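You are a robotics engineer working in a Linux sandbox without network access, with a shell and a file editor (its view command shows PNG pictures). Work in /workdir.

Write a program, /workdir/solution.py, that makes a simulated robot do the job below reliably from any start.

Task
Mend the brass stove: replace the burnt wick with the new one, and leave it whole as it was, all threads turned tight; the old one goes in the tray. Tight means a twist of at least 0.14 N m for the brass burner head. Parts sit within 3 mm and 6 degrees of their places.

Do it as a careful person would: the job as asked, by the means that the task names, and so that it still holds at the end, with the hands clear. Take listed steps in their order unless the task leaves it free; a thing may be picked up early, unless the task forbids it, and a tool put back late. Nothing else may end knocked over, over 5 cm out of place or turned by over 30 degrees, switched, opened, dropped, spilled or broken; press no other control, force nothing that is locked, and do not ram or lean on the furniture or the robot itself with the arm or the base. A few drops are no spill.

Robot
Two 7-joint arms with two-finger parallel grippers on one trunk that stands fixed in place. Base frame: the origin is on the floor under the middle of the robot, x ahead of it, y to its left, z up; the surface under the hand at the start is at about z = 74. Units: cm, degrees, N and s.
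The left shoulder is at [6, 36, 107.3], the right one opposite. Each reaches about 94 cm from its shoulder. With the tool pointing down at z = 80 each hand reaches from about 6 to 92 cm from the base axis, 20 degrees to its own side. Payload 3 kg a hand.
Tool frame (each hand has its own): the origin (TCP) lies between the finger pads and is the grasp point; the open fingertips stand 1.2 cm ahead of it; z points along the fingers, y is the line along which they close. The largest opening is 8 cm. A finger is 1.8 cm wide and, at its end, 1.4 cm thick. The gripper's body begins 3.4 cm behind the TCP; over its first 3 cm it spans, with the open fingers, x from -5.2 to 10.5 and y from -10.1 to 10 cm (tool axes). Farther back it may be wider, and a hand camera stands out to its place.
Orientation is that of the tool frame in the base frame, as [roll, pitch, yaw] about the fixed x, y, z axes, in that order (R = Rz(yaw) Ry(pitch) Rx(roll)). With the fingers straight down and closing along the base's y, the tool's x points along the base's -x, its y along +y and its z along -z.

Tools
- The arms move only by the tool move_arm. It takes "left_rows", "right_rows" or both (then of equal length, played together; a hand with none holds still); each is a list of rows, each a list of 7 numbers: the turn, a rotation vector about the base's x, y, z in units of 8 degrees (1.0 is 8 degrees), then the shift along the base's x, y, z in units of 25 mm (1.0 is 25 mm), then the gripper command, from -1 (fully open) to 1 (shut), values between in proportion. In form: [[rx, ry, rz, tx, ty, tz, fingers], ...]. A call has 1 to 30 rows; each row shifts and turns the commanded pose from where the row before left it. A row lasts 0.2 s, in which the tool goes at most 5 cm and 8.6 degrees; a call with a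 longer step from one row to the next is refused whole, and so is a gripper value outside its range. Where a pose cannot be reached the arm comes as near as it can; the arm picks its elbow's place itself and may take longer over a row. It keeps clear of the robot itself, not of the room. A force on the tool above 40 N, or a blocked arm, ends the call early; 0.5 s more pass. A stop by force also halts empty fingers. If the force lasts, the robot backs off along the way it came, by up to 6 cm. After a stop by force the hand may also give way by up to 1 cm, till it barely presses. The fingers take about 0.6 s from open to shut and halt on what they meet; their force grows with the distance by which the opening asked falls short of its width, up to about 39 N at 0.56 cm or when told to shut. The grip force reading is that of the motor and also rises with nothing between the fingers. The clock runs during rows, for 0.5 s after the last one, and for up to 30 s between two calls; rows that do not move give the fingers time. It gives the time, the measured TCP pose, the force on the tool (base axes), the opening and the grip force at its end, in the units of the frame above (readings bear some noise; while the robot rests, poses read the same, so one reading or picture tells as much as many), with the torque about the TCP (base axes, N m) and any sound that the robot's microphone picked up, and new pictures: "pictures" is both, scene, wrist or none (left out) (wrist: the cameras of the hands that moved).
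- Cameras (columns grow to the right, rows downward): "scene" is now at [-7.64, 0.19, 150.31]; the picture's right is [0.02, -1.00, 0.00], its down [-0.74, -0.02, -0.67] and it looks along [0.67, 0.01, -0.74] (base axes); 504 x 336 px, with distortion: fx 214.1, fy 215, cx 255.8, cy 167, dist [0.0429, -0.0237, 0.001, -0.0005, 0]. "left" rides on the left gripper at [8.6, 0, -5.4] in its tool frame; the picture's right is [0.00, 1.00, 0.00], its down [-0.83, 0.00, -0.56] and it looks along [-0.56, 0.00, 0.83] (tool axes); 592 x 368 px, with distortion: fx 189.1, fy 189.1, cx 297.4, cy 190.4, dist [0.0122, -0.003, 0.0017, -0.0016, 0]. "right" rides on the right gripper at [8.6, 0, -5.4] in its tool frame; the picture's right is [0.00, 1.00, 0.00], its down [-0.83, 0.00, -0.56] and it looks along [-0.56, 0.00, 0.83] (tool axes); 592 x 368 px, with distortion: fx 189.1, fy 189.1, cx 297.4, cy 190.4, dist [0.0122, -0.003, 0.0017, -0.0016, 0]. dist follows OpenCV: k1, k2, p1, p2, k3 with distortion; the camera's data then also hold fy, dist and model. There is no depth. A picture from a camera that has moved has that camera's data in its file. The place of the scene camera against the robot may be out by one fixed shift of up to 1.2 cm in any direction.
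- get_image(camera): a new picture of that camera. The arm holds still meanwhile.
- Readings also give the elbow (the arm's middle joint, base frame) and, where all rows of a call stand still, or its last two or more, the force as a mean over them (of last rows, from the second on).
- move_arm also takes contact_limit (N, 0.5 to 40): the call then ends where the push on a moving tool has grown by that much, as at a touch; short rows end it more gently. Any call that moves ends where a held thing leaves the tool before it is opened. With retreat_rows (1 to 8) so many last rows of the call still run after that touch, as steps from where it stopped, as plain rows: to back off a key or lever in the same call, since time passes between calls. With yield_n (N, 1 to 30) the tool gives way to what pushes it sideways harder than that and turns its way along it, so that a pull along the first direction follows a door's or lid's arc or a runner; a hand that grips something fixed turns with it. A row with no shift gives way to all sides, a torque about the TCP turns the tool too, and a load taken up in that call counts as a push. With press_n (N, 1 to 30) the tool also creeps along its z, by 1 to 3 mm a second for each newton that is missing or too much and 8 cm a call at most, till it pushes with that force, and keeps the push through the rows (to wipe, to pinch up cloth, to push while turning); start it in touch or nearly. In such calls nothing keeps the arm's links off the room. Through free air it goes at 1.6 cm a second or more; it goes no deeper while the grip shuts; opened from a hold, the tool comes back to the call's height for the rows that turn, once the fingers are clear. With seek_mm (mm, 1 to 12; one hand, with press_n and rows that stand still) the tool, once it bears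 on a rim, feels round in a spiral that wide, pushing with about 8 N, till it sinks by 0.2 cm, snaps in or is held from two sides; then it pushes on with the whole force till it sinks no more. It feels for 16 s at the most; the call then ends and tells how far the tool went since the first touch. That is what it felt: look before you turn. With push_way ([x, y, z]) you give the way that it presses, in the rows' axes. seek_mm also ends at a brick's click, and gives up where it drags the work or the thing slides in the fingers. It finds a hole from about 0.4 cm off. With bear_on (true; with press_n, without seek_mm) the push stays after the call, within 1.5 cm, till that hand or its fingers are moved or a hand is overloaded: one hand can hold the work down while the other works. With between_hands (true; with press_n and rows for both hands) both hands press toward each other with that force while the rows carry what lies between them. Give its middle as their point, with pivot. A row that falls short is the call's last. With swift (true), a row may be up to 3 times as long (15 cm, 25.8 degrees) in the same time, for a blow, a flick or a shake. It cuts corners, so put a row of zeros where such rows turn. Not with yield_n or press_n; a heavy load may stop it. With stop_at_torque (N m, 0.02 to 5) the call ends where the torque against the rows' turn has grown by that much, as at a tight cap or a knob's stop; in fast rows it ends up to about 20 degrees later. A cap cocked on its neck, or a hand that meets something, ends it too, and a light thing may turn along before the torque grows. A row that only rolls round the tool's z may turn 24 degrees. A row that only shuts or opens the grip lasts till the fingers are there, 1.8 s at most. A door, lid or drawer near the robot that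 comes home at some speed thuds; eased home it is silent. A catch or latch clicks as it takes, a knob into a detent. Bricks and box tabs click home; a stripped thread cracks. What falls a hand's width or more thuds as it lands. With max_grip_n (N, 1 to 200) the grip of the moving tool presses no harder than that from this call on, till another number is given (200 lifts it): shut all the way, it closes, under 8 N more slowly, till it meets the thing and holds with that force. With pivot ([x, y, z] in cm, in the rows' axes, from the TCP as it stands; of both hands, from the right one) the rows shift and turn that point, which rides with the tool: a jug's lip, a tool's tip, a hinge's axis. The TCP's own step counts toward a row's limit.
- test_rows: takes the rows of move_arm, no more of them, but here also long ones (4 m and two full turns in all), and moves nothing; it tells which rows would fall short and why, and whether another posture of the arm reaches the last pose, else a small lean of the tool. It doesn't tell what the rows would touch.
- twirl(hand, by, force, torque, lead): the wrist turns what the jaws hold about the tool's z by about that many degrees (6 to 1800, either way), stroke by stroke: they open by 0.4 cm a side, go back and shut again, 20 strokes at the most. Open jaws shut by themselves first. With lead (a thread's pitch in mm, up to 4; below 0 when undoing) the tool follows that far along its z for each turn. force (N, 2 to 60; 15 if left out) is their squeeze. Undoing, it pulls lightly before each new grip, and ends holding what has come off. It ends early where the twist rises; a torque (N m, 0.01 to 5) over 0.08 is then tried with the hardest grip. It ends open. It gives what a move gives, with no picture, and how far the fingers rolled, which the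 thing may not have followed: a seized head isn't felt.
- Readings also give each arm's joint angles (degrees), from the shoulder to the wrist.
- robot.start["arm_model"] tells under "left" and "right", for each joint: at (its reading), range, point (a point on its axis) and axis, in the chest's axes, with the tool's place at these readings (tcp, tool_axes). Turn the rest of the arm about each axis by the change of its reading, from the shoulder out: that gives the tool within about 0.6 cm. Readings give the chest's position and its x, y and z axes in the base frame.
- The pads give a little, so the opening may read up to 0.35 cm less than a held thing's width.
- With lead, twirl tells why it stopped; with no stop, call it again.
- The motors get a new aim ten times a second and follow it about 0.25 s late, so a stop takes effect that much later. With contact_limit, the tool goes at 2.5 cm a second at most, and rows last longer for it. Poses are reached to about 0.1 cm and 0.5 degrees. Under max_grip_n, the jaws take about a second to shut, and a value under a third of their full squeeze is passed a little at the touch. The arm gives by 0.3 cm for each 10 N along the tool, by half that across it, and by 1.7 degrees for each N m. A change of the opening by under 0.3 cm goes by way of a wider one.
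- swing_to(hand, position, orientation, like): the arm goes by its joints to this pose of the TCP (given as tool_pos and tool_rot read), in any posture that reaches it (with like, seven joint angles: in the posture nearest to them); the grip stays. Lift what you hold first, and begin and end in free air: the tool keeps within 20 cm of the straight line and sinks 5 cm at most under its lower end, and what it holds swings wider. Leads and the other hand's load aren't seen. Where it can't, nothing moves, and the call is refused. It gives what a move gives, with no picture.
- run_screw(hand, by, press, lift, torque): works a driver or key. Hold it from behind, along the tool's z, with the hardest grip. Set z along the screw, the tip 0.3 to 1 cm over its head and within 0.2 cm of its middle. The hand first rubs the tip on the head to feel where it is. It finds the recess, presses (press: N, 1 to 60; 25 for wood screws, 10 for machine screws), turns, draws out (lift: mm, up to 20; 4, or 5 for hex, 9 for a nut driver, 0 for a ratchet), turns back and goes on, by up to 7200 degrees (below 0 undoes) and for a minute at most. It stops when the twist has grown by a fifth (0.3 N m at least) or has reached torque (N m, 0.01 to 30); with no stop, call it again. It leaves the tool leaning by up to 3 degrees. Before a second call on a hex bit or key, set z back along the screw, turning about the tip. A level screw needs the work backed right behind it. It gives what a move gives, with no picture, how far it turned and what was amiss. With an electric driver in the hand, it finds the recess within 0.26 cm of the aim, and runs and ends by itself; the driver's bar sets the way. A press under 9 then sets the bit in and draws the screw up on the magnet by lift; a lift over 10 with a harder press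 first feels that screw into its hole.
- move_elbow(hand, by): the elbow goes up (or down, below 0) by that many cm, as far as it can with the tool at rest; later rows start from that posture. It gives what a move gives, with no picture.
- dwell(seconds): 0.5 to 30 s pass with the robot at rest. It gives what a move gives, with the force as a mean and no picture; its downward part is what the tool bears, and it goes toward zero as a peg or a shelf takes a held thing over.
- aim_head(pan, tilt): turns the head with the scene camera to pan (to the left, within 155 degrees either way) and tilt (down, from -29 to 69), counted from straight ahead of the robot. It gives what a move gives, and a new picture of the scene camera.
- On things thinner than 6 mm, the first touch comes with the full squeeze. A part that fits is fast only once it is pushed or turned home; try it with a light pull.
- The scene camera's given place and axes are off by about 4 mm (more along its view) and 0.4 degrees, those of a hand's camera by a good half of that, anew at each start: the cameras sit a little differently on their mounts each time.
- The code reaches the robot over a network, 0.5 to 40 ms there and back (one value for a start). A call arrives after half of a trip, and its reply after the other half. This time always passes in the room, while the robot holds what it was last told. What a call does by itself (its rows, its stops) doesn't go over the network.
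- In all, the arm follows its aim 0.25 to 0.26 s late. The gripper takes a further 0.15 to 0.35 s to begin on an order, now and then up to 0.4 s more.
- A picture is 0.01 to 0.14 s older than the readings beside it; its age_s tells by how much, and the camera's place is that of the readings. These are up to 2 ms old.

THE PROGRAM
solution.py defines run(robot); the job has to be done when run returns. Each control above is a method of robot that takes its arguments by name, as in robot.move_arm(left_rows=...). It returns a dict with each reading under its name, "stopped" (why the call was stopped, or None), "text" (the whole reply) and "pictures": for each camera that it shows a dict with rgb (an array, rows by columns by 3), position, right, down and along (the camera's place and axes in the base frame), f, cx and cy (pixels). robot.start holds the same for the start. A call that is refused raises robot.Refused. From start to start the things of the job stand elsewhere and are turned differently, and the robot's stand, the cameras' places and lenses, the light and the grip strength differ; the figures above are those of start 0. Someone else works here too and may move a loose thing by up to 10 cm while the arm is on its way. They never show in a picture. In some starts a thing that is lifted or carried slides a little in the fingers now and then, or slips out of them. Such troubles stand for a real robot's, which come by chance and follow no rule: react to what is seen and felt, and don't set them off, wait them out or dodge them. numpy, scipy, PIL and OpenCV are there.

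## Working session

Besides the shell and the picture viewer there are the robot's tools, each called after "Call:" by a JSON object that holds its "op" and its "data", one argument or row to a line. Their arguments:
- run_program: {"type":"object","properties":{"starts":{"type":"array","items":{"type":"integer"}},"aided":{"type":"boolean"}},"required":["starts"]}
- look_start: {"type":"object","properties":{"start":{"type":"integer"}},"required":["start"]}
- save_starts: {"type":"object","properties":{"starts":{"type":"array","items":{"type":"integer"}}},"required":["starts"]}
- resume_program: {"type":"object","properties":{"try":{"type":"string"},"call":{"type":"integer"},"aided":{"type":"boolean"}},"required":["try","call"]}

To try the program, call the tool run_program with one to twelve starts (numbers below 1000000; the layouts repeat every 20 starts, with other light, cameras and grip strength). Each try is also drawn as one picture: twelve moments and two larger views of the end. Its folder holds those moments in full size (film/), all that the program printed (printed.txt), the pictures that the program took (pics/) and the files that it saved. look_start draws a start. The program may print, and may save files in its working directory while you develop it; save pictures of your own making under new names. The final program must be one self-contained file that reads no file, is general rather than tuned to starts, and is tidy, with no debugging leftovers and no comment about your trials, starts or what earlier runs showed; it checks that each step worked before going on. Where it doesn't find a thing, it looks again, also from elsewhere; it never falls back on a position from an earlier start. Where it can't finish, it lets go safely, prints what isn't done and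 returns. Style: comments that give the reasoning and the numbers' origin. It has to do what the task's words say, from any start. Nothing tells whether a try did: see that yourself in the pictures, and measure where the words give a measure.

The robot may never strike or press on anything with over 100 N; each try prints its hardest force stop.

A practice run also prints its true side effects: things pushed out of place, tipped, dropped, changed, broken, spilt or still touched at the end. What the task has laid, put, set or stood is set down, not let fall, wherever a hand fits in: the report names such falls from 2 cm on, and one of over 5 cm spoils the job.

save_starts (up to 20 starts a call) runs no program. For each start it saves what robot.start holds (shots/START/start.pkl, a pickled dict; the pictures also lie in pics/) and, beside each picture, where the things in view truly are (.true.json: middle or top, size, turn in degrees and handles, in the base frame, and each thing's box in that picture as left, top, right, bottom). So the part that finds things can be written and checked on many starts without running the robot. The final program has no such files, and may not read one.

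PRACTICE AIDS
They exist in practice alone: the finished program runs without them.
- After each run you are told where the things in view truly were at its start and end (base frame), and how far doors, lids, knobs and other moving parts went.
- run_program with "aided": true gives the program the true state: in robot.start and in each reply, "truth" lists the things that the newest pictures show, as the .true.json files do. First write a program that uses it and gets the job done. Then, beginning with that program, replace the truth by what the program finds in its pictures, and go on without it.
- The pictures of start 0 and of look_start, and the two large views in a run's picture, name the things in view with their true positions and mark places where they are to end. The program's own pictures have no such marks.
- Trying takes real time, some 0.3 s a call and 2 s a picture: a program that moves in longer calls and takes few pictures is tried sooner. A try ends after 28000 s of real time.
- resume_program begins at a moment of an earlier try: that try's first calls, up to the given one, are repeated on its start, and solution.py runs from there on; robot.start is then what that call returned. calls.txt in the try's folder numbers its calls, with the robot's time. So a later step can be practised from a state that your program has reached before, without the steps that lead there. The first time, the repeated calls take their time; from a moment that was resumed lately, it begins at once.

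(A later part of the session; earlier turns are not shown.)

```bash
cd /workdir; ls; ls src dev; cat src/a_geometry.py; cat src/c_vision.py
```

```text
dev
mk.sh
pics
runs
shots
solution.py
src
start0
tab.py
v.py
view
dev:
a1.py
a2.py
a3.py
bundle.py
dims.json
dims.py
ds.py
e1.py
e2.py
e3.py
e4.py
e5.py
e6.py
eng0.py
env.py
fitdims.py
geo.py
lib.py
lib2.py
mounts.pkl

src:
a_geometry.py
c_vision.py
import itertools

import cv2
import numpy as np
from scipy.spatial.transform import Rotation

X, Y, Z = np.eye(3)


# ---------------------------------------------------------------- geometry

def frame(at=(0, 0, 0), turn=(0, 0, 0)):
    """A 4x4 pose from a place and a rotation vector in degrees."""
    pose = np.eye(4)
    pose[:3, :3] = cv2.Rodrigues(np.radians(np.array(turn, float)))[0]
    pose[:3, 3] = at
    return pose


def inverse(pose):
    back = np.eye(4)
    back[:3, :3] = pose[:3, :3].T
    back[:3, 3] = -pose[:3, 3] @ pose[:3, :3]
    return back


def carry(pose, points):
    return np.asarray(points, float) @ pose[:3, :3].T + pose[:3, 3]


def unit(vectors):
    return vectors / (np.linalg.norm(vectors, axis=-1, keepdims=True) + 1e-12)


def wrap(angle, period=360):
    return (angle + period / 2) % period - period / 2


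def heading(vector):
    return np.degrees(np.arctan2(vector[1], vector[0]))


def level(angle):
    return np.array([np.cos(np.radians(angle)), np.sin(np.radians(angle)), 0])


def tilt_of(pose):
    return np.degrees(np.arccos(np.clip(pose[2, 2], -1, 1)))


def steps(length, pitch):
    """Evenly spaced fractions along an edge of that length."""
    count = max(1, round(length / pitch))
    return (np.arange(count) + 0.5) / count


class Solid:
    """A piece of a body. Its edges are rows of (point, tangent, normals of the two faces)."""

    def place(self, pose, edges):
        self.back = inverse(pose)
        self.edges = np.array(edges, float) @ pose[:3, :3].T
        self.edges[:, 0] += pose[:3, 3]


class Turned(Solid):
    """A solid of revolution; its (radius, height) outline runs counter-clockwise."""
    FACETS = 48
    CELL = 0.02

    def __init__(self, outline, pose=np.eye(4), pitch=0.2):
        outline = np.array(outline, float)
        runs = np.roll(outline, -1, 0) - outline
        normals = unit(runs[:, ::-1] * [1, -1])

        def spin(rz, angle):
            return np.stack(np.broadcast_arrays(rz[0] * np.cos(angle), rz[0] * np.sin(angle), rz[1]), -1)

        edges = []
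        around = 2 * np.pi * np.arange(self.FACETS) / self.FACETS
        half = np.pi / self.FACETS
        for corner, run, normal, before in zip(outline, runs, normals, np.roll(normals, 1, 0)):
            if corner[0] > 0:
                a = 2 * np.pi * steps(2 * np.pi * corner[0], pitch)
                edges.append([spin(corner, a), spin((1, 0), a + np.pi / 2), spin(before, a), spin(normal, a)])
            if abs(normal[0]) > 0.1 and corner[0] + run[0] / 2 > 0:
                edges += [[spin(corner + share * run, around), spin(unit(run), around),
                           spin(normal, around - half), spin(normal, around + half)]
                          for share in steps(np.linalg.norm(run), pitch)]
        self.place(pose, np.concatenate([np.stack(edge, 1) for edge in edges]))

        self.low = np.array([0, outline[:, 1].min() - 1])
        self.high = outline.max(0) + 1
        inside = np.zeros(np.int32((self.high - self.low) / self.CELL + 2)[::-1], np.uint8)
        cv2.fillPoly(inside, [np.int32(np.round((outline - self.low) / self.CELL))], 1)
        self.table = self.CELL * (cv2.distanceTransform(1 - inside, cv2.DIST_L2, 5)
                                  - cv2.distanceTransform(inside, cv2.DIST_L2, 5))

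    def distance(self, points):
        local = carry(self.back, points)
        r, z = np.hypot(local[..., 0], local[..., 1]), local[..., 2]
        near_r, near_z = np.minimum(r, self.high[0]), np.clip(z, self.low[1], self.high[1])
        cell = self.table[np.int32((near_z - self.low[1]) / self.CELL + 0.5), np.int32(near_r / self.CELL + 0.5)]
        return cell + np.hypot(r - near_r, z - near_z)


class Block(Solid):
    def __init__(self, low, high, pose=np.eye(4), pitch=0.3):
        self.middle, self.half = np.add(high, low) / 2, np.subtract(high, low) / 2
        edges = []
        for along, a, b in ((X, Y, Z), (Y, Z, X), (Z, X, Y)):
            for a_, b_ in itertools.product((a, -a), (b, -b)):
                edges += [[self.middle + self.half * (a_ + b_ + (2 * share - 1) * along), along, a_, b_]
                          for share in steps(2 * self.half @ along, pitch)]
        self.place(pose, edges)

    def distance(self, points):
        out = np.abs(carry(self.back, points) - self.middle) - self.half
        return np.linalg.norm(np.maximum(out, 0), axis=-1) + np.minimum(out.max(-1), 0)


class Shape:
    def __init__(self, *solids):
        self.solids = solids
        self.edges = np.concatenate([solid.edges for solid in solids])
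        self.sharp = np.sum(self.edges[:, 2] * self.edges[:, 3], 1) < 0.3
        points = self.edges[:, 0]
        self.open = np.concatenate([
            np.all([other.distance(solid.edges[:, 0]) > 0.03 for other in solids if other is not solid]
                   + [np.ones(len(solid.edges), bool)], 0) for solid in solids])
        self.middle = (points.min(0) + points.max(0)) / 2
        self.radius = np.linalg.norm(points - self.middle, axis=1).max()

    def distance(self, points):
        return np.min([solid.distance(points) for solid in self.solids], 0)


class Body:
    def __init__(self, shape, pose):
        self.shape, self.pose = shape, pose

    @property
    def middle(self):
        return carry(self.pose, self.shape.middle)

    def distance(self, points):
        """Signed distance to the surface; far points get that to the bounding sphere, which is less."""
        rough = np.linalg.norm(points - self.middle, axis=-1) - self.shape.radius
        near = rough < 2
        if near.any():
            rough[near] = self.shape.distance(carry(inverse(self.pose), points[near]))
        return rough


# ---------------------------------------------------------------- fitting shapes to pictures

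class View:
    """One picture with its camera. `mount` corrects the camera's reported pose."""

    def __init__(self, picture, mount=np.eye(4), blockers=()):
        u, _, v = np.linalg.svd(np.array([picture[k] for k in ("right", "down", "along")], float).T)
        self.reported = frame(picture["position"])
        self.reported[:3, :3] = u @ v
        self.pose = self.reported @ mount
        self.blockers = list(blockers)
        self.focal = np.array([picture["f"], picture["fy"]])
        self.centre = np.array([picture["cx"], picture["cy"]])
        self.lens = np.array(picture["dist"], float)
        self.rgb = cv2.GaussianBlur(np.float32(picture["rgb"]), (0, 0), 0.6)
        self.size = np.array(self.rgb.shape[1::-1])
        # Edge direction at each pixel as a doubled angle, so that contrast of either sign counts.
        # It saturates at a step of about a twentieth of the brightness, well above the grain.
        gx, gy = (cv2.Sobel(self.rgb, -1, *order, scale=1 / 8) for order in ((1, 0), (0, 1)))
        xx, yy, xy = (gx * gx).sum(2), (gy * gy).sum(2), (gx * gy).sum(2)
        faint = 3 * (1.5 + 0.02 * self.rgb.mean(2)) ** 2
        self.grain = np.dstack([xx - yy, 2 * xy]) / (xx + yy + faint)[..., None]

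    @property
    def eye(self):
        return self.pose[:3, 3]

    def project(self, points):
        local = carry(inverse(self.pose), points)
        depth = np.maximum(local[..., 2], 1e-3)
        x, y = np.clip(local[..., 0] / depth, -2.5, 2.5), np.clip(local[..., 1] / depth, -2.5, 2.5)
        k1, k2, p1, p2, k3 = self.lens
        r = x * x + y * y
        gain = 1 + r * (k1 + r * (k2 + r * k3))
        bent = np.stack([x * gain + 2 * p1 * x * y + p2 * (r + 2 * x * x),
                         y * gain + 2 * p2 * x * y + p1 * (r + 2 * y * y)], -1)
        return np.where((r < 4)[..., None], bent * self.focal + self.centre, -99.0)

    def rays(self, pixels):
        flat = cv2.undistortPoints(((np.array(pixels) - self.centre) / self.focal).reshape(-1, 1, 2),
                                   np.eye(3), self.lens)[:, 0]
        return unit(np.c_[flat, np.ones(len(flat))] @ self.pose[:3, :3].T)

    def at_height(self, pixels, height):
        rays = self.rays(pixels)
        return self.eye + rays * ((height - self.eye[2]) / np.minimum(rays[:, 2:], -1e-3))

    def shows(self, pixels, margin=3):
        return np.all((pixels > margin) & (pixels < self.size - 1 - margin), -1)

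    def hidden(self, points, bodies):
        """Marches from each point to the camera, by steps as long as the clear distance."""
        way = self.eye - points
        length = np.linalg.norm(way, axis=1)
        way /= length[:, None]
        hit = np.zeros(len(points), bool)
        for body in bodies:
            gone = np.full(len(points), 0.05)
            for _ in range(40):
                live = np.flatnonzero(~hit & (gone < length))
                if not len(live):
                    break
                clear = body.distance(points[live] + way[live] * gone[live, None])
                hit[live] = clear < 0.01 * gone[live]
                gone[live] += np.maximum(clear, 0.04 + 0.025 * gone[live])
        return hit


def sample(image, pixels):
    flat = np.float32(pixels).reshape(-1, pixels.shape[-2], 2)
    values = cv2.remap(image, flat, None, cv2.INTER_LINEAR)
    return values.reshape(pixels.shape[:-1] + image.shape[2:])


class Outline:
    """The contours and sharp edges of a body that one view can see."""

    def __init__(self, view, body, others=()):
        self.view = view
        edges = body.shape.edges
        sight = carry(inverse(body.pose), view.eye) - edges[:, 0]
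        a, b = (np.sum(edges[:, face] * sight, 1) > 0 for face in (2, 3))
        index = np.flatnonzero(((a != b) | (a & body.shape.sharp)) & body.shape.open)
        index = index[view.shows(view.project(carry(body.pose, edges[index, 0])))]
        lifted = carry(body.pose, edges[index, 0] + 0.04 * unit(edges[index, 2] + edges[index, 3]))
        self.index = index[~view.hidden(lifted, [body, *others, *view.blockers])]
        self.points, self.tangents = edges[self.index, 0], edges[self.index, 1]
        self.contour = (a != b)[self.index]

    def pixels(self, pose):
        return self.view.project(carry(pose, self.points))

    def normals(self, pose):
        along = self.view.project(carry(pose, self.points + 0.01 * self.tangents)) - self.pixels(pose)
        return unit(along[:, ::-1] * [1, -1])

    def agreement(self, pose, shifts=np.zeros((1, 3)), blur=0):
        """For each shift of the body, the summed match between its edges and the picture's."""
        if not len(self.points):
            return np.zeros(len(shifts))
        nx, ny = self.normals(pose).T
        grain = cv2.GaussianBlur(self.view.grain, (0, 0), blur) if blur else self.view.grain
        seen = sample(grain, self.view.project(carry(pose, self.points) + shifts[:, None]))
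        return np.sum(seen[..., 0] * (nx * nx - ny * ny) + seen[..., 1] * 2 * nx * ny, 1)

    def measure(self, pose, spread):
        """Finds the likeliest picture edge across each point: (place, normal, weight)."""
        pixels, normals = self.pixels(pose), self.normals(pose)
        across = np.arange(-2.5 * spread - 1.5, 2.5 * spread + 1.6, 0.5)
        lines = pixels[:, None] + across[:, None] * normals[:, None]
        sideways = (normals[:, ::-1] * [1, -1])[:, None]
        colours = sum(sample(self.view.rgb, lines + k * sideways) for k in (-1, 0, 1)) / 3
        slope = np.linalg.norm(colours[:, 2:] - colours[:, :-2], axis=2)
        left, peak, right = slope[:, :-2], slope[:, 1:-1], slope[:, 2:]
        offset = across[2:-2] + 0.25 * (right - left) / np.maximum(2 * peak - left - right, 1e-6)
        strength = peak ** 2 / (peak ** 2 + (4 + 0.08 * colours[:, 2:-2].mean(2)) ** 2)
        weight = np.where((peak >= left) & (peak > right), strength * np.exp(-0.5 * (offset / spread) ** 2), 0)
        best = np.arange(len(pixels)), weight.argmax(1)
        found = pixels + normals * np.where(weight[best] > 0, offset[best], 0)[:, None]
        return found, normals, weight[best] * np.where(self.contour, 1, 0.4)


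def solve(misses, priors, values):
    """One Gauss-Newton step on weighted misses (pixels), each value tied loosely to zero."""
    now = misses(values)
    slopes = np.stack([(misses(values + 0.01 * step) - now) / 0.01 for step in np.eye(len(values))], 1)
    tie = 1 / np.square(priors)
    return values - np.linalg.solve(slopes.T @ slopes + np.diag(tie), slopes.T @ now + tie * values)


def fit(body, views, freedom, others=(), spreads=(3, 3, 2, 2, 1.4, 1, 1, 0.8), axes=np.eye(4), mount=None):
    """Moves the body until its outline lies on the pictures' edges; returns the share that does.

    `freedom` tells how far it may shift (cm) and turn (degrees) along the given axes.
    With `mount`, the camera's seat on the hand is fitted too, and written into that matrix.
    """
    freedom = np.r_[freedom, np.zeros(6) if mount is None else MOUNT_PLAY]
    free = np.flatnonzero(freedom)
    about = axes.copy()
    about[:3, 3] = body.middle
    start = inverse(about) @ body.pose
    seat = None if mount is None else mount.copy()

    def apply(values):
        change = np.zeros(12)
        change[free] = values
        body.pose = about @ frame(change[:3], change[3:6]) @ start
        if mount is not None:
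            mount[:] = seat @ frame(change[6:9], change[9:])
            for view in views:
                view.pose = view.reported @ mount

    def misses(values):
        apply(values)
        return np.concatenate([np.sqrt(weight) * np.sum((outline.pixels(body.pose) - found) * normals, 1)
                               for outline, (found, normals, weight) in zip(outlines, measured)])

    values = np.zeros(len(free))
    for round_, spread in enumerate(spreads):
        if round_ in (0, len(spreads) - 3):
            outlines = [o for o in (Outline(view, body, others) for view in views) if len(o.points)]
        if not outlines:
            return 0.0
        measured = [outline.measure(body.pose, spread) for outline in outlines]
        values = solve(misses, freedom[free], values)
        apply(values)
    weights = np.concatenate([weight[o.contour] for o, (_, _, weight) in zip(outlines, measured)])
    return weights.sum() / max(len(weights), 20)


def sweep(body, views, shifts, others=(), blur=1.0):
    """Moves the body by the shift that matches the pictures best; returns the mean match there."""
    outlines = [Outline(view, body, others) for view in views]
    match = sum(outline.agreement(body.pose, shifts, blur) for outline in outlines)
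    body.pose = frame(shifts[match.argmax()]) @ body.pose
    return match.max() / max(20, sum(len(outline.points) for outline in outlines))


def grid(pitch, x=0, y=0, z=0):
    """All shifts within +-x, +-y and +-z."""
    axes = [pitch * np.arange(-round(reach / pitch), round(reach / pitch) + 1) for reach in (x, y, z)]
    return np.stack(np.meshgrid(*axes), -1).reshape(-1, 3)
```

```bash
cd /workdir; cat dev/env.py dev/dims.py dev/dims.json dev/bundle.py dev/ds.py
```

```text
import sys,time; sys.path.insert(0,'/workdir/dev')
from ds import *
for f in ('src/a_geometry.py','src/c_vision.py','dev/dims.py'): exec(open('/workdir/'+f).read())
np.set_printoptions(precision=3, suppress=True, linewidth=200)
def toolof(l):
    T=frame(l['pos']); T[:3,:3]=l['rot']; return T
def viewof(l,mount=np.eye(4)): return View(pic(l),mount,[gripper(toolof(l),l['opening'])])
def six(T): return np.r_[T[:3,3],Rotation.from_matrix(T[:3,:3]).as_rotvec(degrees=True)]
CAM=frame((8.6,0,-5.4)); CAM[:3,:3]=np.array([[0,1,0],[-0.8272,0,-0.5619],[-0.5619,0,0.8272]]).T
def viewof(l,mount=np.eye(4)):
    v=View(pic(l),mount,[gripper(toolof(l),l['opening'])] if l['cam']!='scene' else [])
    if l['cam']!='scene':
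        v.given=v.reported; v.reported=toolof(l)@CAM; v.pose=v.reported@mount
    return v
D=dict(ring_ro=6.9,ring_ri=6.0,ring_z0=12.7,ring_z1=13.1,sp_w=0.24,sp_z0=13.05,sp_z1=14.0,sp_r=7.1,hub_r=1.0,hub_z0=13.0,hub_z1=14.0,leg_r=0.25,leg_at=6.6,
 t_r0=5.95,t_z0=0.4,t_r=5.8,t_z1=3.0,t_h=3.3,t_e=2.3,so_r=0.58,so_ri=0.4,so_z0=2.2,so_z1=4.4,so_at=6.6,
 pu_z=3.2,pu_r=0.6,pu_x1=7.0,rod=0.2,kn_r=0.7,kn_x0=8.1,kn_x1=8.85,fi_at=3.8,fi_az=-45,fi_r=0.8,fi_z0=6.2,fi_z1=6.6,
 di_r=2.2,di_ri=2.08,di_z0=6.6,di_z1=7.3,di_r0=2.1,st_r=0.6,st_z=9.2,tip_r=0.4,tip_z=9.9,
 w_r=1.9,w_ri=0.72,w_h=1.2,w_c=0.1,w_ci=0.1,be_fi=2.1,
 co_r=1.0,co_h=1.2,be_r=2.2,be_z0=1.2,be_z1=2.6,be_c=0.08,be_ri=1.97,be_f=2.0,tu_r=0.85,tu_z=3.6,tu_c=0.15,
 i_r=1.1,i_h=2.2,i_c=0.08,o_r=1.85,o_h=2.9,o_c=0.2)
def shapes(d):
    g=type('o',(),d)
    thirds=[frame(turn=(0,0,a)) for a in (0,120,240)]
    def rod(r,z0,z1,pose=np.eye(4),**k): return Turned([(0,z0),(r,z0),(r,z1),(0,z1)],pose,**k)
    S={}
    S['rest']=lambda:Shape(Turned([(g.ring_ri,g.ring_z0),(g.ring_ro,g.ring_z0),(g.ring_ro,g.ring_z1),(g.ring_ri,g.ring_z1)],pitch=0.4),rod(g.hub_r,g.hub_z0,g.hub_z1,pitch=0.4),
        *[Block((0,-g.sp_w,g.sp_z0),(g.sp_r,g.sp_w,g.sp_z1),t,pitch=0.4) for t in thirds],*[rod(g.leg_r,0,g.ring_z0,t@frame((g.leg_at,0,0)),pitch=0.4) for t in thirds])
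    a=np.radians(np.arange(0,81,10))
    dome=np.c_[g.t_r*np.cos(a)**(2/g.t_e),g.t_z1+g.t_h*np.sin(a)**(2/g.t_e)]
    pump=frame((0,0,g.pu_z),(0,-90,0))
    S['tank']=lambda:Shape(Turned([(0,0),(g.t_r0,0),(g.t_r0,g.t_z0),(g.t_r,g.t_z0+0.1),*dome,(0,g.t_z1+g.t_h)],pitch=0.4),
        Turned([(0,g.di_z0),(g.di_r0,g.di_z0),(g.di_r,g.di_z1),(g.di_ri,g.di_z1),(g.di_ri-0.05,6.8),(g.st_r,6.8),(g.st_r,g.st_z),(g.tip_r,g.st_z),(g.tip_r,g.tip_z),(0,g.tip_z)]),
        Turned([(0,5.5),(g.pu_r,5.5),(g.pu_r,g.pu_x1),(g.rod,g.pu_x1),(g.rod,g.kn_x0),(g.kn_r,g.kn_x0),(g.kn_r,g.kn_x1),(0,g.kn_x1)],pump),
        rod(g.fi_r,g.fi_z0,g.fi_z1,frame(g.fi_at*level(g.fi_az))),
        *[Turned([(0,g.so_z0),(g.so_r,g.so_z0),(g.so_r,g.so_z1),(g.so_ri,g.so_z1),(g.so_ri,2.4),(0,2.4)],t@frame((g.so_at,0,0))) for t in thirds])
    S['wick']=lambda:Shape(Turned([(g.w_ri+g.w_ci,0),(g.w_r-g.w_c,0),(g.w_r,g.w_c),(g.w_r,g.w_h-g.w_c),(g.w_r-g.w_c,g.w_h),(g.w_ri+g.w_ci,g.w_h),(g.w_ri,g.w_h-g.w_ci),(g.w_ri,g.w_ci)]))
    S['head']=lambda:Shape(Turned([(0.5,0),(g.co_r,0),(g.co_r,g.co_h),(g.be_r,g.be_z0),(g.be_r,g.be_z1-g.be_c),(g.be_r-g.be_c,g.be_z1),(g.be_ri,g.be_z1),(g.be_ri,g.be_f),(g.tu_r,g.be_fi),(g.tu_r,g.tu_z-g.tu_c),(g.tu_r-g.tu_c,g.tu_z),(0,g.tu_z),(0,0.8),(0.5,0.8)]))
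    def cap(r,h,c,w=0.12): return Shape(Turned([(r-w,0),(r,0),(r,h-c),(r-c,h),(0,h),(0,h-0.15),(r-w,h-0.15)]))
    S['inner']=lambda:cap(g.i_r,g.i_h,g.i_c); S['outer']=lambda:cap(g.o_r,g.o_h,g.o_c)
    return S
MOUNT_PLAY=[0.3,0.3,0.3,0.4,0.4,0.4]
def gripper(tool,opening):
    s=[Block((-5.2,-10.1,-9),(4,10.1,-3.4),pitch=9)]
    for m in (frame(),frame(turn=(0,0,180))):
        s.append(Block((-0.95,opening/2-0.05,-1.2),(0.95,opening/2+1.5,1.25),m,pitch=9))
        s.append(Block((-1.0,0,0),(1.0,2.0,4.5),m@frame((0,opening/2+0.6,-0.5),(0,0,0))@frame(turn=(-180+35,0,0))@frame((0,-1.4,0)),pitch=9))
    return Body(Shape(*s),tool)
def draw(view,bodies,box=None,sc=4,others=(),spread=None):
    P=[]
    for b in bodies:
        o=Outline(view,b,[x for x in list(bodies)+list(others) if x is not b]); P.append((o.pixels(b.pose),o.contour))
    al=np.concatenate([p for p,_ in P])
    if box is None:
        if not len(al): return np.zeros((10,10,3))
        lo=np.maximum(al.min(0)-8,0).astype(int); hi=np.minimum(al.max(0)+8,view.size).astype(int); box=(*lo,*hi)
    x0,y0,x1,y1=box
    if sc>20: sc=sc/max(x1-x0,y1-y0)
    im=cv2.resize(np.uint8(255*(view.rgb[y0:y1,x0:x1]/255)**0.7),None,fx=sc,fy=sc,interpolation=cv2.INTER_CUBIC)
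    for p,c in P:
        for q,k in zip(p,c): cv2.circle(im,tuple(np.int32(((q-[x0,y0]+0.5)*sc-0.5)*16)),16,(0,255,0) if k else (255,0,255),-1,cv2.LINE_AA,4)
    return im
{"ring_ro": 6.9817, "ring_ri": 6.0619, "ring_z0": 12.926, "ring_z1": 13.0999, "sp_w": 0.2449, "sp_z0": 12.8563, "sp_z1": 13.9738, "sp_r": 6.9664, "hub_r": 1.0851, "hub_z0": 12.8784, "hub_z1": 13.9017, "leg_r": 0.2836, "leg_at": 6.5827, "t_r0": 5.9262, "t_z0": 0.4, "t_r": 6.229, "t_z1": 1.784, "t_h": 3.8696, "t_e": 3.2613, "so_r": 0.5563, "so_ri": 0.42, "so_z0": 1.9236, "so_z1": 4.155, "so_at": 6.6447, "pu_z": 3.0476, "pu_r": 0.6523, "pu_x1": 7.1901, "rod": 0.2, "kn_r": 0.6747, "kn_x0": 7.9955, "kn_x1": 8.6858, "fi_at": 4.2886, "fi_az": -59.8417, "fi_r": 0.74, "fi_z0": 5.4, "fi_z1": 5.699, "di_r": 2.1485, "di_ri": 2.0, "di_z0": 6.6, "di_z1": 7.0865, "di_r0": 2.1, "st_r": 0.5991, "st_z": 9.1134, "tip_r": 0.3826, "tip_z": 9.7626, "w_r": 1.9, "w_ri": 0.707, "w_h": 1.2, "w_c": 0.1667, "w_ci": 0.15, "be_fi": 2.1463, "co_r": 0.9684, "co_h": 1.2, "be_r": 2.1398, "be_z0": 1.2064, "be_z1": 2.469, "be_c": 0.06, "be_ri": 2.0275, "be_f": 1.9405, "tu_r": 0.8075, "tu_z": 3.8026, "tu_c": 0.12, "i_r": 1.1205, "i_h": 2.1619, "i_c": 0.06, "o_r": 1.8552, "o_h": 2.8866, "o_c": 0.15}exec(open('/workdir/dev/env.py').read())
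import json,os
Z0=dict(rest=77.6,tank=75.2,head=84.4,outer=86.4,inner=86.4,wick=82.0)
KEYS={'rest':('ring','sp_','hub','leg'),'tank':('t_','so_','pu_','rod','kn_','fi_','di_','st_','tip'),'wick':('w_',),'head':('co_','be_','tu_'),'inner':('i_',),'outer':('o_',)}
NAME=dict(rest='rest',tank='tank',head='burner',outer='outer',inner='inner',wick='burnt')
if os.path.exists('/workdir/dev/dims.json'): D.update(json.load(open('/workdir/dev/dims.json')))
def stove(l):
    t=truth(l,'tank'); a=t['yaw']+90
    return frame(np.r_[(np.array(t['centre'])+0.83*level(a))[:2],0],(0,0,a))
def bundle(groups,mounts,keys,spreads,fixed=()):
    # group: dict(start, pose, free(6), obs=[(view,[(shape,offset)...])])
    for spread in spreads:
        S={k:f() for k,f in shapes(D).items()}
        dS={}
        for k in keys:
            nm=next(n for n,p in KEYS.items() if k.startswith(p))
            for h in (0.002,-0.002,0.0003):
                s2=shapes({**D,k:D[k]+h})[nm]()
                if len(s2.edges)==len(S[nm].edges): break
            dS[k]=(nm,(s2.edges[:,0]-S[nm].edges[:,0])/h)
        ms=list(mounts); n=len(keys)+6*len(ms)+6*len(groups); H=np.zeros((n,n)); b=np.zeros(n); stat={}
        for gi,g in enumerate(groups):
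            mi=ms.index(g['start'])
            for v,parts in g['obs']:
                v.pose=v.reported@mounts[g['start']]
                B=[Body(S[nm],g['pose']@off) for nm,off in parts]
                for (nm,off),body in zip(parts,B):
                    o=Outline(v,body,[x for x in B if x is not body])
                    if len(o.points)<3: continue
                    f,nr,w=o.measure(body.pose,spread); P=carry(body.pose,o.points); p0=v.project(P)
                    r=np.sum((p0-f)*nr,1); G=np.stack([np.sum((v.project(P+0.001*e)-p0)*nr,1)/0.001 for e in np.eye(3)],1)
                    cols=[];idx=[]
                    for ki,k in enumerate(keys):
                        if dS[k][0]==nm: cols.append(np.sum(G*(dS[k][1][o.index]@body.pose[:3,:3].T),1)); idx.append(ki)
                    Rc=v.pose[:3,:3]; cols+=list((-G@Rc).T)+list((-np.cross(P-v.eye,G)@Rc*np.pi/180).T); idx+=list(len(keys)+6*mi+np.arange(6))
                    piv=g['pose'][:3,3]
                    cols+=list(G.T)+list((np.cross(P-piv,G)*np.pi/180).T); idx+=list(len(keys)+6*len(ms)+6*gi+np.arange(6))
                    J=np.array(cols).T; H[np.ix_(idx,idx)]+=J.T@(J*w[:,None]); b[idx]+=J.T@(w*r)
                    stat.setdefault(nm,[]).append((w[o.contour].sum(),o.contour.sum(),(w*r*r).sum(),w.sum()))
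        pri=np.r_[[5 if k=='fi_az' else 0.1 for k in keys],np.tile(MOUNT_PLAY if 'mount' not in fixed else [1e-5]*6,len(ms)),np.concatenate([np.maximum(g['free'],1e-5) for g in groups])]
        x=-np.linalg.solve(H+np.diag(1/pri**2),b)
        for k,d in zip(keys,x): D[k]=round(D[k]+float(np.clip(d,-0.2,0.2) if k!='fi_az' else d),4)
        for k in D:
            if k.endswith('_c'): D[k]=max(D[k],0.03)
        x=x[len(keys):].reshape(-1,6)
        for m,d in zip(ms,x): mounts[m]=mounts[m]@frame(d[:3],d[3:])
        for g,d in zip(groups,x[len(ms):]):
            p=g['pose'][:3,3].copy(); g['pose']=frame(turn=d[3:])@g['pose']; g['pose'][:3,3]=p+d[:3]
        print(spread,{k:'%.2f/%.2f'%(np.sum(s,0)[0]/np.sum(s,0)[1],np.sqrt(np.sum(s,0)[2]/np.sum(s,0)[3])) for k,s in stat.items()},flush=True)
    json.dump(D,open('/workdir/dev/dims.json','w'))
def on(*names): return [(n,frame((0,0,Z0[n]))) for n in names]
import pickle, cv2, numpy as np
_c={}
def log(run):
    if run not in _c:
        L=pickle.load(open(f'/workdir/runs/{run}/log.pkl','rb'))
        _c.clear(); _c[run]=L
    return _c[run]
def pic(l):
    p=dict(l['pic']); p['rgb']=cv2.imdecode(p['png'],1); return p
def truth(l,key):
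    return next((t for t in l['truth'] if key in t['name'] and 'centre' in t),None)
def sheet(ims,cols,out,labels=None,sc=1,flip=True):
    o=[]
    for i,im in enumerate(ims):
        im=np.ascontiguousarray(im[::-1,::-1,::-1] if flip else im[...,::-1])
        im=np.clip(im,0,255).astype(np.uint8)
        if sc!=1: im=cv2.resize(im,None,fx=sc,fy=sc,interpolation=cv2.INTER_CUBIC if sc>1 else cv2.INTER_AREA)
        if labels: cv2.putText(im,str(labels[i]),(3,12),0,0.4,(0,255,255),1)
        o.append(im)
    h=max(i.shape[0] for i in o);w=max(i.shape[1] for i in o); rows=(len(o)+cols-1)//cols
    M=np.zeros((rows*h,cols*w,3),np.uint8)
    for k,i in enumerate(o): M[k//cols*h:k//cols*h+i.shape[0],k%cols*w:k%cols*w+i.shape[1]]=i
    cv2.imwrite(f'/workdir/view/{out}.png',M)
```

```bash
cd /workdir; cat dev/lib2.py dev/a1.py; cat mk.sh
```

```text
import numpy as np, cv2, pickle
from scipy.spatial.transform import Rotation as Rot
np.set_printoptions(precision=2, suppress=True, linewidth=200)
DOWN=Rot.from_euler('y',180,degrees=True)
def attitude(yaw,tilt=(0,0)):
    return Rot.from_euler('z',yaw,degrees=True)*Rot.from_rotvec([tilt[0],tilt[1],0],degrees=True)*DOWN
LOG=[]
def dump(): pickle.dump(LOG,open('log.pkl','wb'))
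class Hand:
    def __init__(s,robot,side,g=-1.):
        s.robot=robot; s.side=side; s.last=robot.start; s.g=g; s.yaw=0.; s.sync(); s.seen={}
    def read(s,k): return s.last[s.side+'_'+k]
    pos=property(lambda s:np.array(s.read('tool_pos'),float))
    rot=property(lambda s:Rot.from_euler('xyz',s.read('tool_rot'),degrees=True))
    force=property(lambda s:np.array(s.read('wrist_force')))
    torque=property(lambda s:np.array(s.read('torque')))
    opening=property(lambda s:s.read('opening'))
    def sync(s):
        s.aim=s.pos
        q=(s.rot*DOWN.inv()).as_quat(); y=np.degrees(2*np.arctan2(q[2],q[3]))
        s.yaw+= (y-s.yaw+180)%360-180
        s.tilt=(Rot.from_euler('z',-s.yaw,degrees=True)*s.rot*DOWN.inv()).as_rotvec(degrees=True)[:2]
    def show(s,tag=''):
        l=s.last
        extra=[x[:140] for x in l['text'].split('\n') if not x.startswith(('left_','right_','right joints','left joints','stopped','time','chest','head pan'))]
        print('%-9s t%.0f'%(tag,l['time']),s.pos,s.read('tool_rot'),'F',s.force,'T',s.torque,'op',s.opening,s.read('finger_force'),(l['stopped'] or '')[:110],extra or '')
    def send(s,rows,**kw):
        s.last=s.robot.move_arm(**{s.side+'_rows':[[float(v) for v in r] for r in rows]},**kw)
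        if s.last['stopped'] and 'as much as was asked' not in s.last['stopped']: s.show('!!STOP')
        if 'out of reach' in s.last['text']: s.show('!!REACH')
        return s.last
    def go(s,pos=None,yaw=None,tilt=None,gap=None,step=3.,turn=8.,still=0,**kw):
        if gap is not None: s.g=float(np.clip(1-gap/4,-1,1))
        pos=s.aim if pos is None else np.array(pos,float); yaw=s.yaw if yaw is None else yaw; tilt=s.tilt if tilt is None else np.array(tilt,float)
        n=int(max(1,np.ceil(np.linalg.norm(pos-s.aim)/step),np.ceil((abs(yaw-s.yaw)+np.linalg.norm(tilt-s.tilt))/turn)))
        A=[attitude(s.yaw+(yaw-s.yaw)*i/n,s.tilt+(tilt-s.tilt)*i/n) for i in range(n+1)]
        rows=[[*((b*a.inv()).as_rotvec(degrees=True)/8),*((pos-s.aim)/n/2.5),s.g] for a,b in zip(A,A[1:])]+[[0]*6+[s.g]]*still
        y0=s.yaw
        for i in range(0,len(rows),30):
            s.send(rows[i:i+30],**kw)
            if s.last['stopped'] or 'out of reach' in s.last['text']:
                s.yaw=(y0+yaw)/2
                t=s.tilt; s.sync()
                if s.last['stopped'] and 'as much as was asked' in s.last['stopped']:
                    s.aim[:2]=pos[:2]; s.tilt=t
                    if yaw==y0: s.yaw=yaw
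                return False
        s.aim,s.yaw,s.tilt=pos,yaw,tilt
        if 'press_n' in kw: s.aim[2]=s.pos[2]-0.03*kw['press_n']
        return True
    def up(s,z,**kw): return s.go([*s.aim[:2],z],**kw)
    def grip(s,gap,**kw): return s.go(gap=gap,**kw)
    def look(s,*names,tag='',cam=None):
        cam=cam or s.side
        r=s.robot.get_image(camera=cam)
        p=dict(r['pictures'][cam]); p['png']=cv2.imencode('.png',p.pop('rgb'))[1]
        LOG.append(dict(tag=tag,cam=cam,side=s.side,pic=p,truth=r.get('truth'),pos=s.pos,rot=s.rot.as_matrix(),opening=s.opening,time=s.last['time'],keys=list(r.keys()) if not LOG else None))
        for t in r.get('truth',[]):
            s.seen[t['name']]=t
            if any(k in t['name'] for k in names):
                print('      *',t['name'],t.get('centre'),t.get('yaw'),t.get('tilt'),'in hand',s.rot.inv().apply(np.array(t['centre'])-s.pos))
        return r['pictures'][cam]
    def where(s,key):
        return next(t for n,t in s.seen.items() if key in n and 'centre' in t)
class Fail(Exception): pass
def rz(a,v): return Rot.from_euler('z',a,degrees=True).apply(v)
def axis(H):
    t=H.where('tank'); a=t['yaw']+90
    return (np.array(t['centre'])+rz(a,[0.83,0,0]))[:2],a
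def pick(H,key,z,gap,yaw=0,off=(0,0,0),force=200,lift=97,over=None):
    for k in range(3):
        c=np.array(H.where(key)['centre'])+off
        H.go([*c[:2],over or max(z+7,93)],yaw,(0,0),gap=gap); H.look(key)
        c2=np.array(H.where(key)['centre'])+off
        if np.linalg.norm(c2-c)<0.5: break
        print('!!MOVED',key,c,c2)
    H.go([*c2[:2],z+2.5]); H.up(z,contact_limit=5); H.show('at '+key[:6])
    H.grip(0,max_grip_n=force); H.show('grip'); H.look(key)
    H.up(z+2.5,step=0.6); H.up(lift); H.show('lifted'); H.look(key)
    if H.opening<0.2: raise Fail(key)
def put(H,key,xy,z,gap,yaw=0,off=(0,0,0),above=2.,back=97):
    H.go([*(np.array(xy)+off[:2]),H.aim[2]],yaw); H.look(key)
    if H.opening<0.2: raise Fail(key)
    H.up(z+above); H.look(key,'tank')
    if H.opening<0.2: raise Fail(key)
    c=np.array(H.where(key)['centre'])
    H.go(H.aim+[*(xy-c[:2]),0])
    H.up(z-0.3,step=0.25,contact_limit=3); H.show('put '+key[:5]); print('      dz %.2f'%(H.pos[2]-z))
    if gap:
        H.grip(gap); H.up(H.aim[2]+2,step=1); H.up(back); H.look(key,'tank')
def job(robot):
    R=Hand(robot,'right'); L=Hand(robot,'left')
    for t in robot.start['truth']: R.seen[t['name']]=t
    L.seen=R.seen
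    L.go([45,45,115],0,(0,0))
    R.go([45,-45,115],0,(0,0))
    robot.aim_head(pan=0,tilt=50)
    S=np.array(R.where('burner')['centre'][:2])
    R.go([*(S+[0,-20]),108]); R.look('new wick')
    for yaw in (0,90,170,90,0):
        R.go([*S,97],yaw,turn=20 if yaw else 8)
        if yaw!=90 or R.last['time']<1e9: R.look()
    P=dict(rest=S+[0,-48],outer=S+[8,-30],inner=S+[1,-31],head=S+[-6,-31])
    W=np.array(R.where('new wick')['centre'][:2])
    if W[1]-S[1]<-22: P.update(outer=S+[6,-17],inner=S+[0,-17],head=S+[-5.9,-14.1]); zs=75.2
    else: zs=74.
    pick(R,'rest',91.2,1.8,off=(2.15,0,0),lift=105)
    put(R,'rest',P['rest'],87.6,2,off=np.array([2.15,0,0]))
    pick(R,'outer',88.5,5.2,force=20); put(R,'outer',P['outer'],zs+2.1,5.2)
    pick(R,'inner',88.4,3.6,force=20); put(R,'inner',P['inner'],zs+2.0,3.6)
    # unscrew
    S=np.array(R.where('burner')['centre'][:2])
    R.go([*S,94],0,gap=5.6); R.look('burner','tank'); S=np.array(R.where('burner')['centre'][:2])
    R.go([*S,89],-30); R.up(86.5,contact_limit=5); R.grip(0,max_grip_n=200); R.show('head')
    R.go(still=3,press_n=18); R.go(yaw=10,turn=4,press_n=18); R.show('broke')
    for k in range(9):
        R.go(yaw=150,turn=22,press_n=8); R.show('undo'); z=R.aim[2]
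        if k==8: break
        R.grip(5.6); R.go([*S,86.5],-30,turn=8 if k==0 else 8); R.grip(0)
        if k%2: R.look('burner','tank')
    R.look('burner','tank')
    R.go([*S,R.aim[2]+1.5],step=0.25,contact_limit=3); R.show('pull'); R.look('burner','tank')
    R.up(95); R.go(yaw=0); R.look('burner','tank')
    zh=R.pos[2]-R.where('burner')['foot_top_z'][0]
    put(R,'burner',P['head'],zs+zh,5.6,yaw=90 if zs>75 else 0)
    # old wick
    S=np.array(R.where('burnt')['centre'][:2]); T=np.array(R.where('tray')['centre'][:2])
    R.go([*S,92],0); R.look('burnt','tank')
    H=R
    if np.linalg.norm(T-[6,-36])>np.linalg.norm(S-[6,36]):
        H=L; R.go([50,-45,110])
    H.go([*S,98],0)
    pick(H,'burnt',83.8,5.2,force=15,over=91,lift=92)
    put(H,'burnt',T,74.4+1.8,4.8)
    if H is L: L.go([45,45,115])
    R.go([*S,98],0); R.go([*S,91]); R.look('tank','new wick'); R.up(97)
    w=R.where('new wick'); 
    yaw=90
    if w['tilt']>5:
        yaw=0 if w['centre'][0]<S[0]-11.8 and w['centre'][1]>S[1]-18 else 90
        pick(R,'new wick',76.6,6,yaw=yaw,force=15,lift=85)
        put(R,'new wick',S+[-12,-26],76.6,6,yaw=90,back=90); w=R.where('new wick'); yaw=90
    pick(R,'new wick',w['foot_top_z'][0]+1.8,6,yaw=yaw,force=15,lift=93)
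    S,a=axis(R)
    put(R,'new wick',S,83.8,5.2,above=3.6)
    # head
    zs_=R.where('burner')['foot_top_z'][0]
    pick(R,'burner',zs_+2.1,5.6,yaw=90 if zs>75 else 0,lift=95)
    S=np.array(R.where('new wick')['centre'][:2])
    put(R,'burner',S,86.7,0,yaw=150,above=1.5)
    for k in range(12):
        ok=R.go(yaw=-30,turn=12,press_n=12,stop_at_torque=0.1); R.show('do up'); R.look('burner','tank')
        if not ok: break
        R.grip(5.6); R.go([*S,86.6],150); R.grip(0)
    for k in range(12):
        R.go(yaw=R.yaw-2,press_n=20,still=1); R.show('tight')
        if R.torque[2]>0.24: break
    R.look('burner','tank')
    R.grip(5.6); R.up(95); R.go(yaw=0); R.look('burner','tank')
    S=np.array(R.where('burner')['centre'][:2])
    pick(R,'inner',zs+2.0,3.6,force=20); put(R,'inner',S,88.4,3.6)
    pick(R,'outer',zs+2.1,5.2,force=20); put(R,'outer',S,88.5,5.2,above=2.6)
    S=np.array(R.where('burner')['centre'][:2]); a=axis(R)[1]
    pick(R,'rest',87.6,1.8,off=(2.15,0,0),lift=105)
    put(R,'rest',S+[0.05,0],91.2,2,yaw=a,off=np.array([2.15,0,0]),above=3)
    R.look('rest','cap','wick','burner')
    R.up(105)
def run(robot):
    try: job(robot)
    except Fail as e: print('FAIL',e)
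#!/bin/bash
cat dev/lib2.py dev/$1.py > solution.py
```

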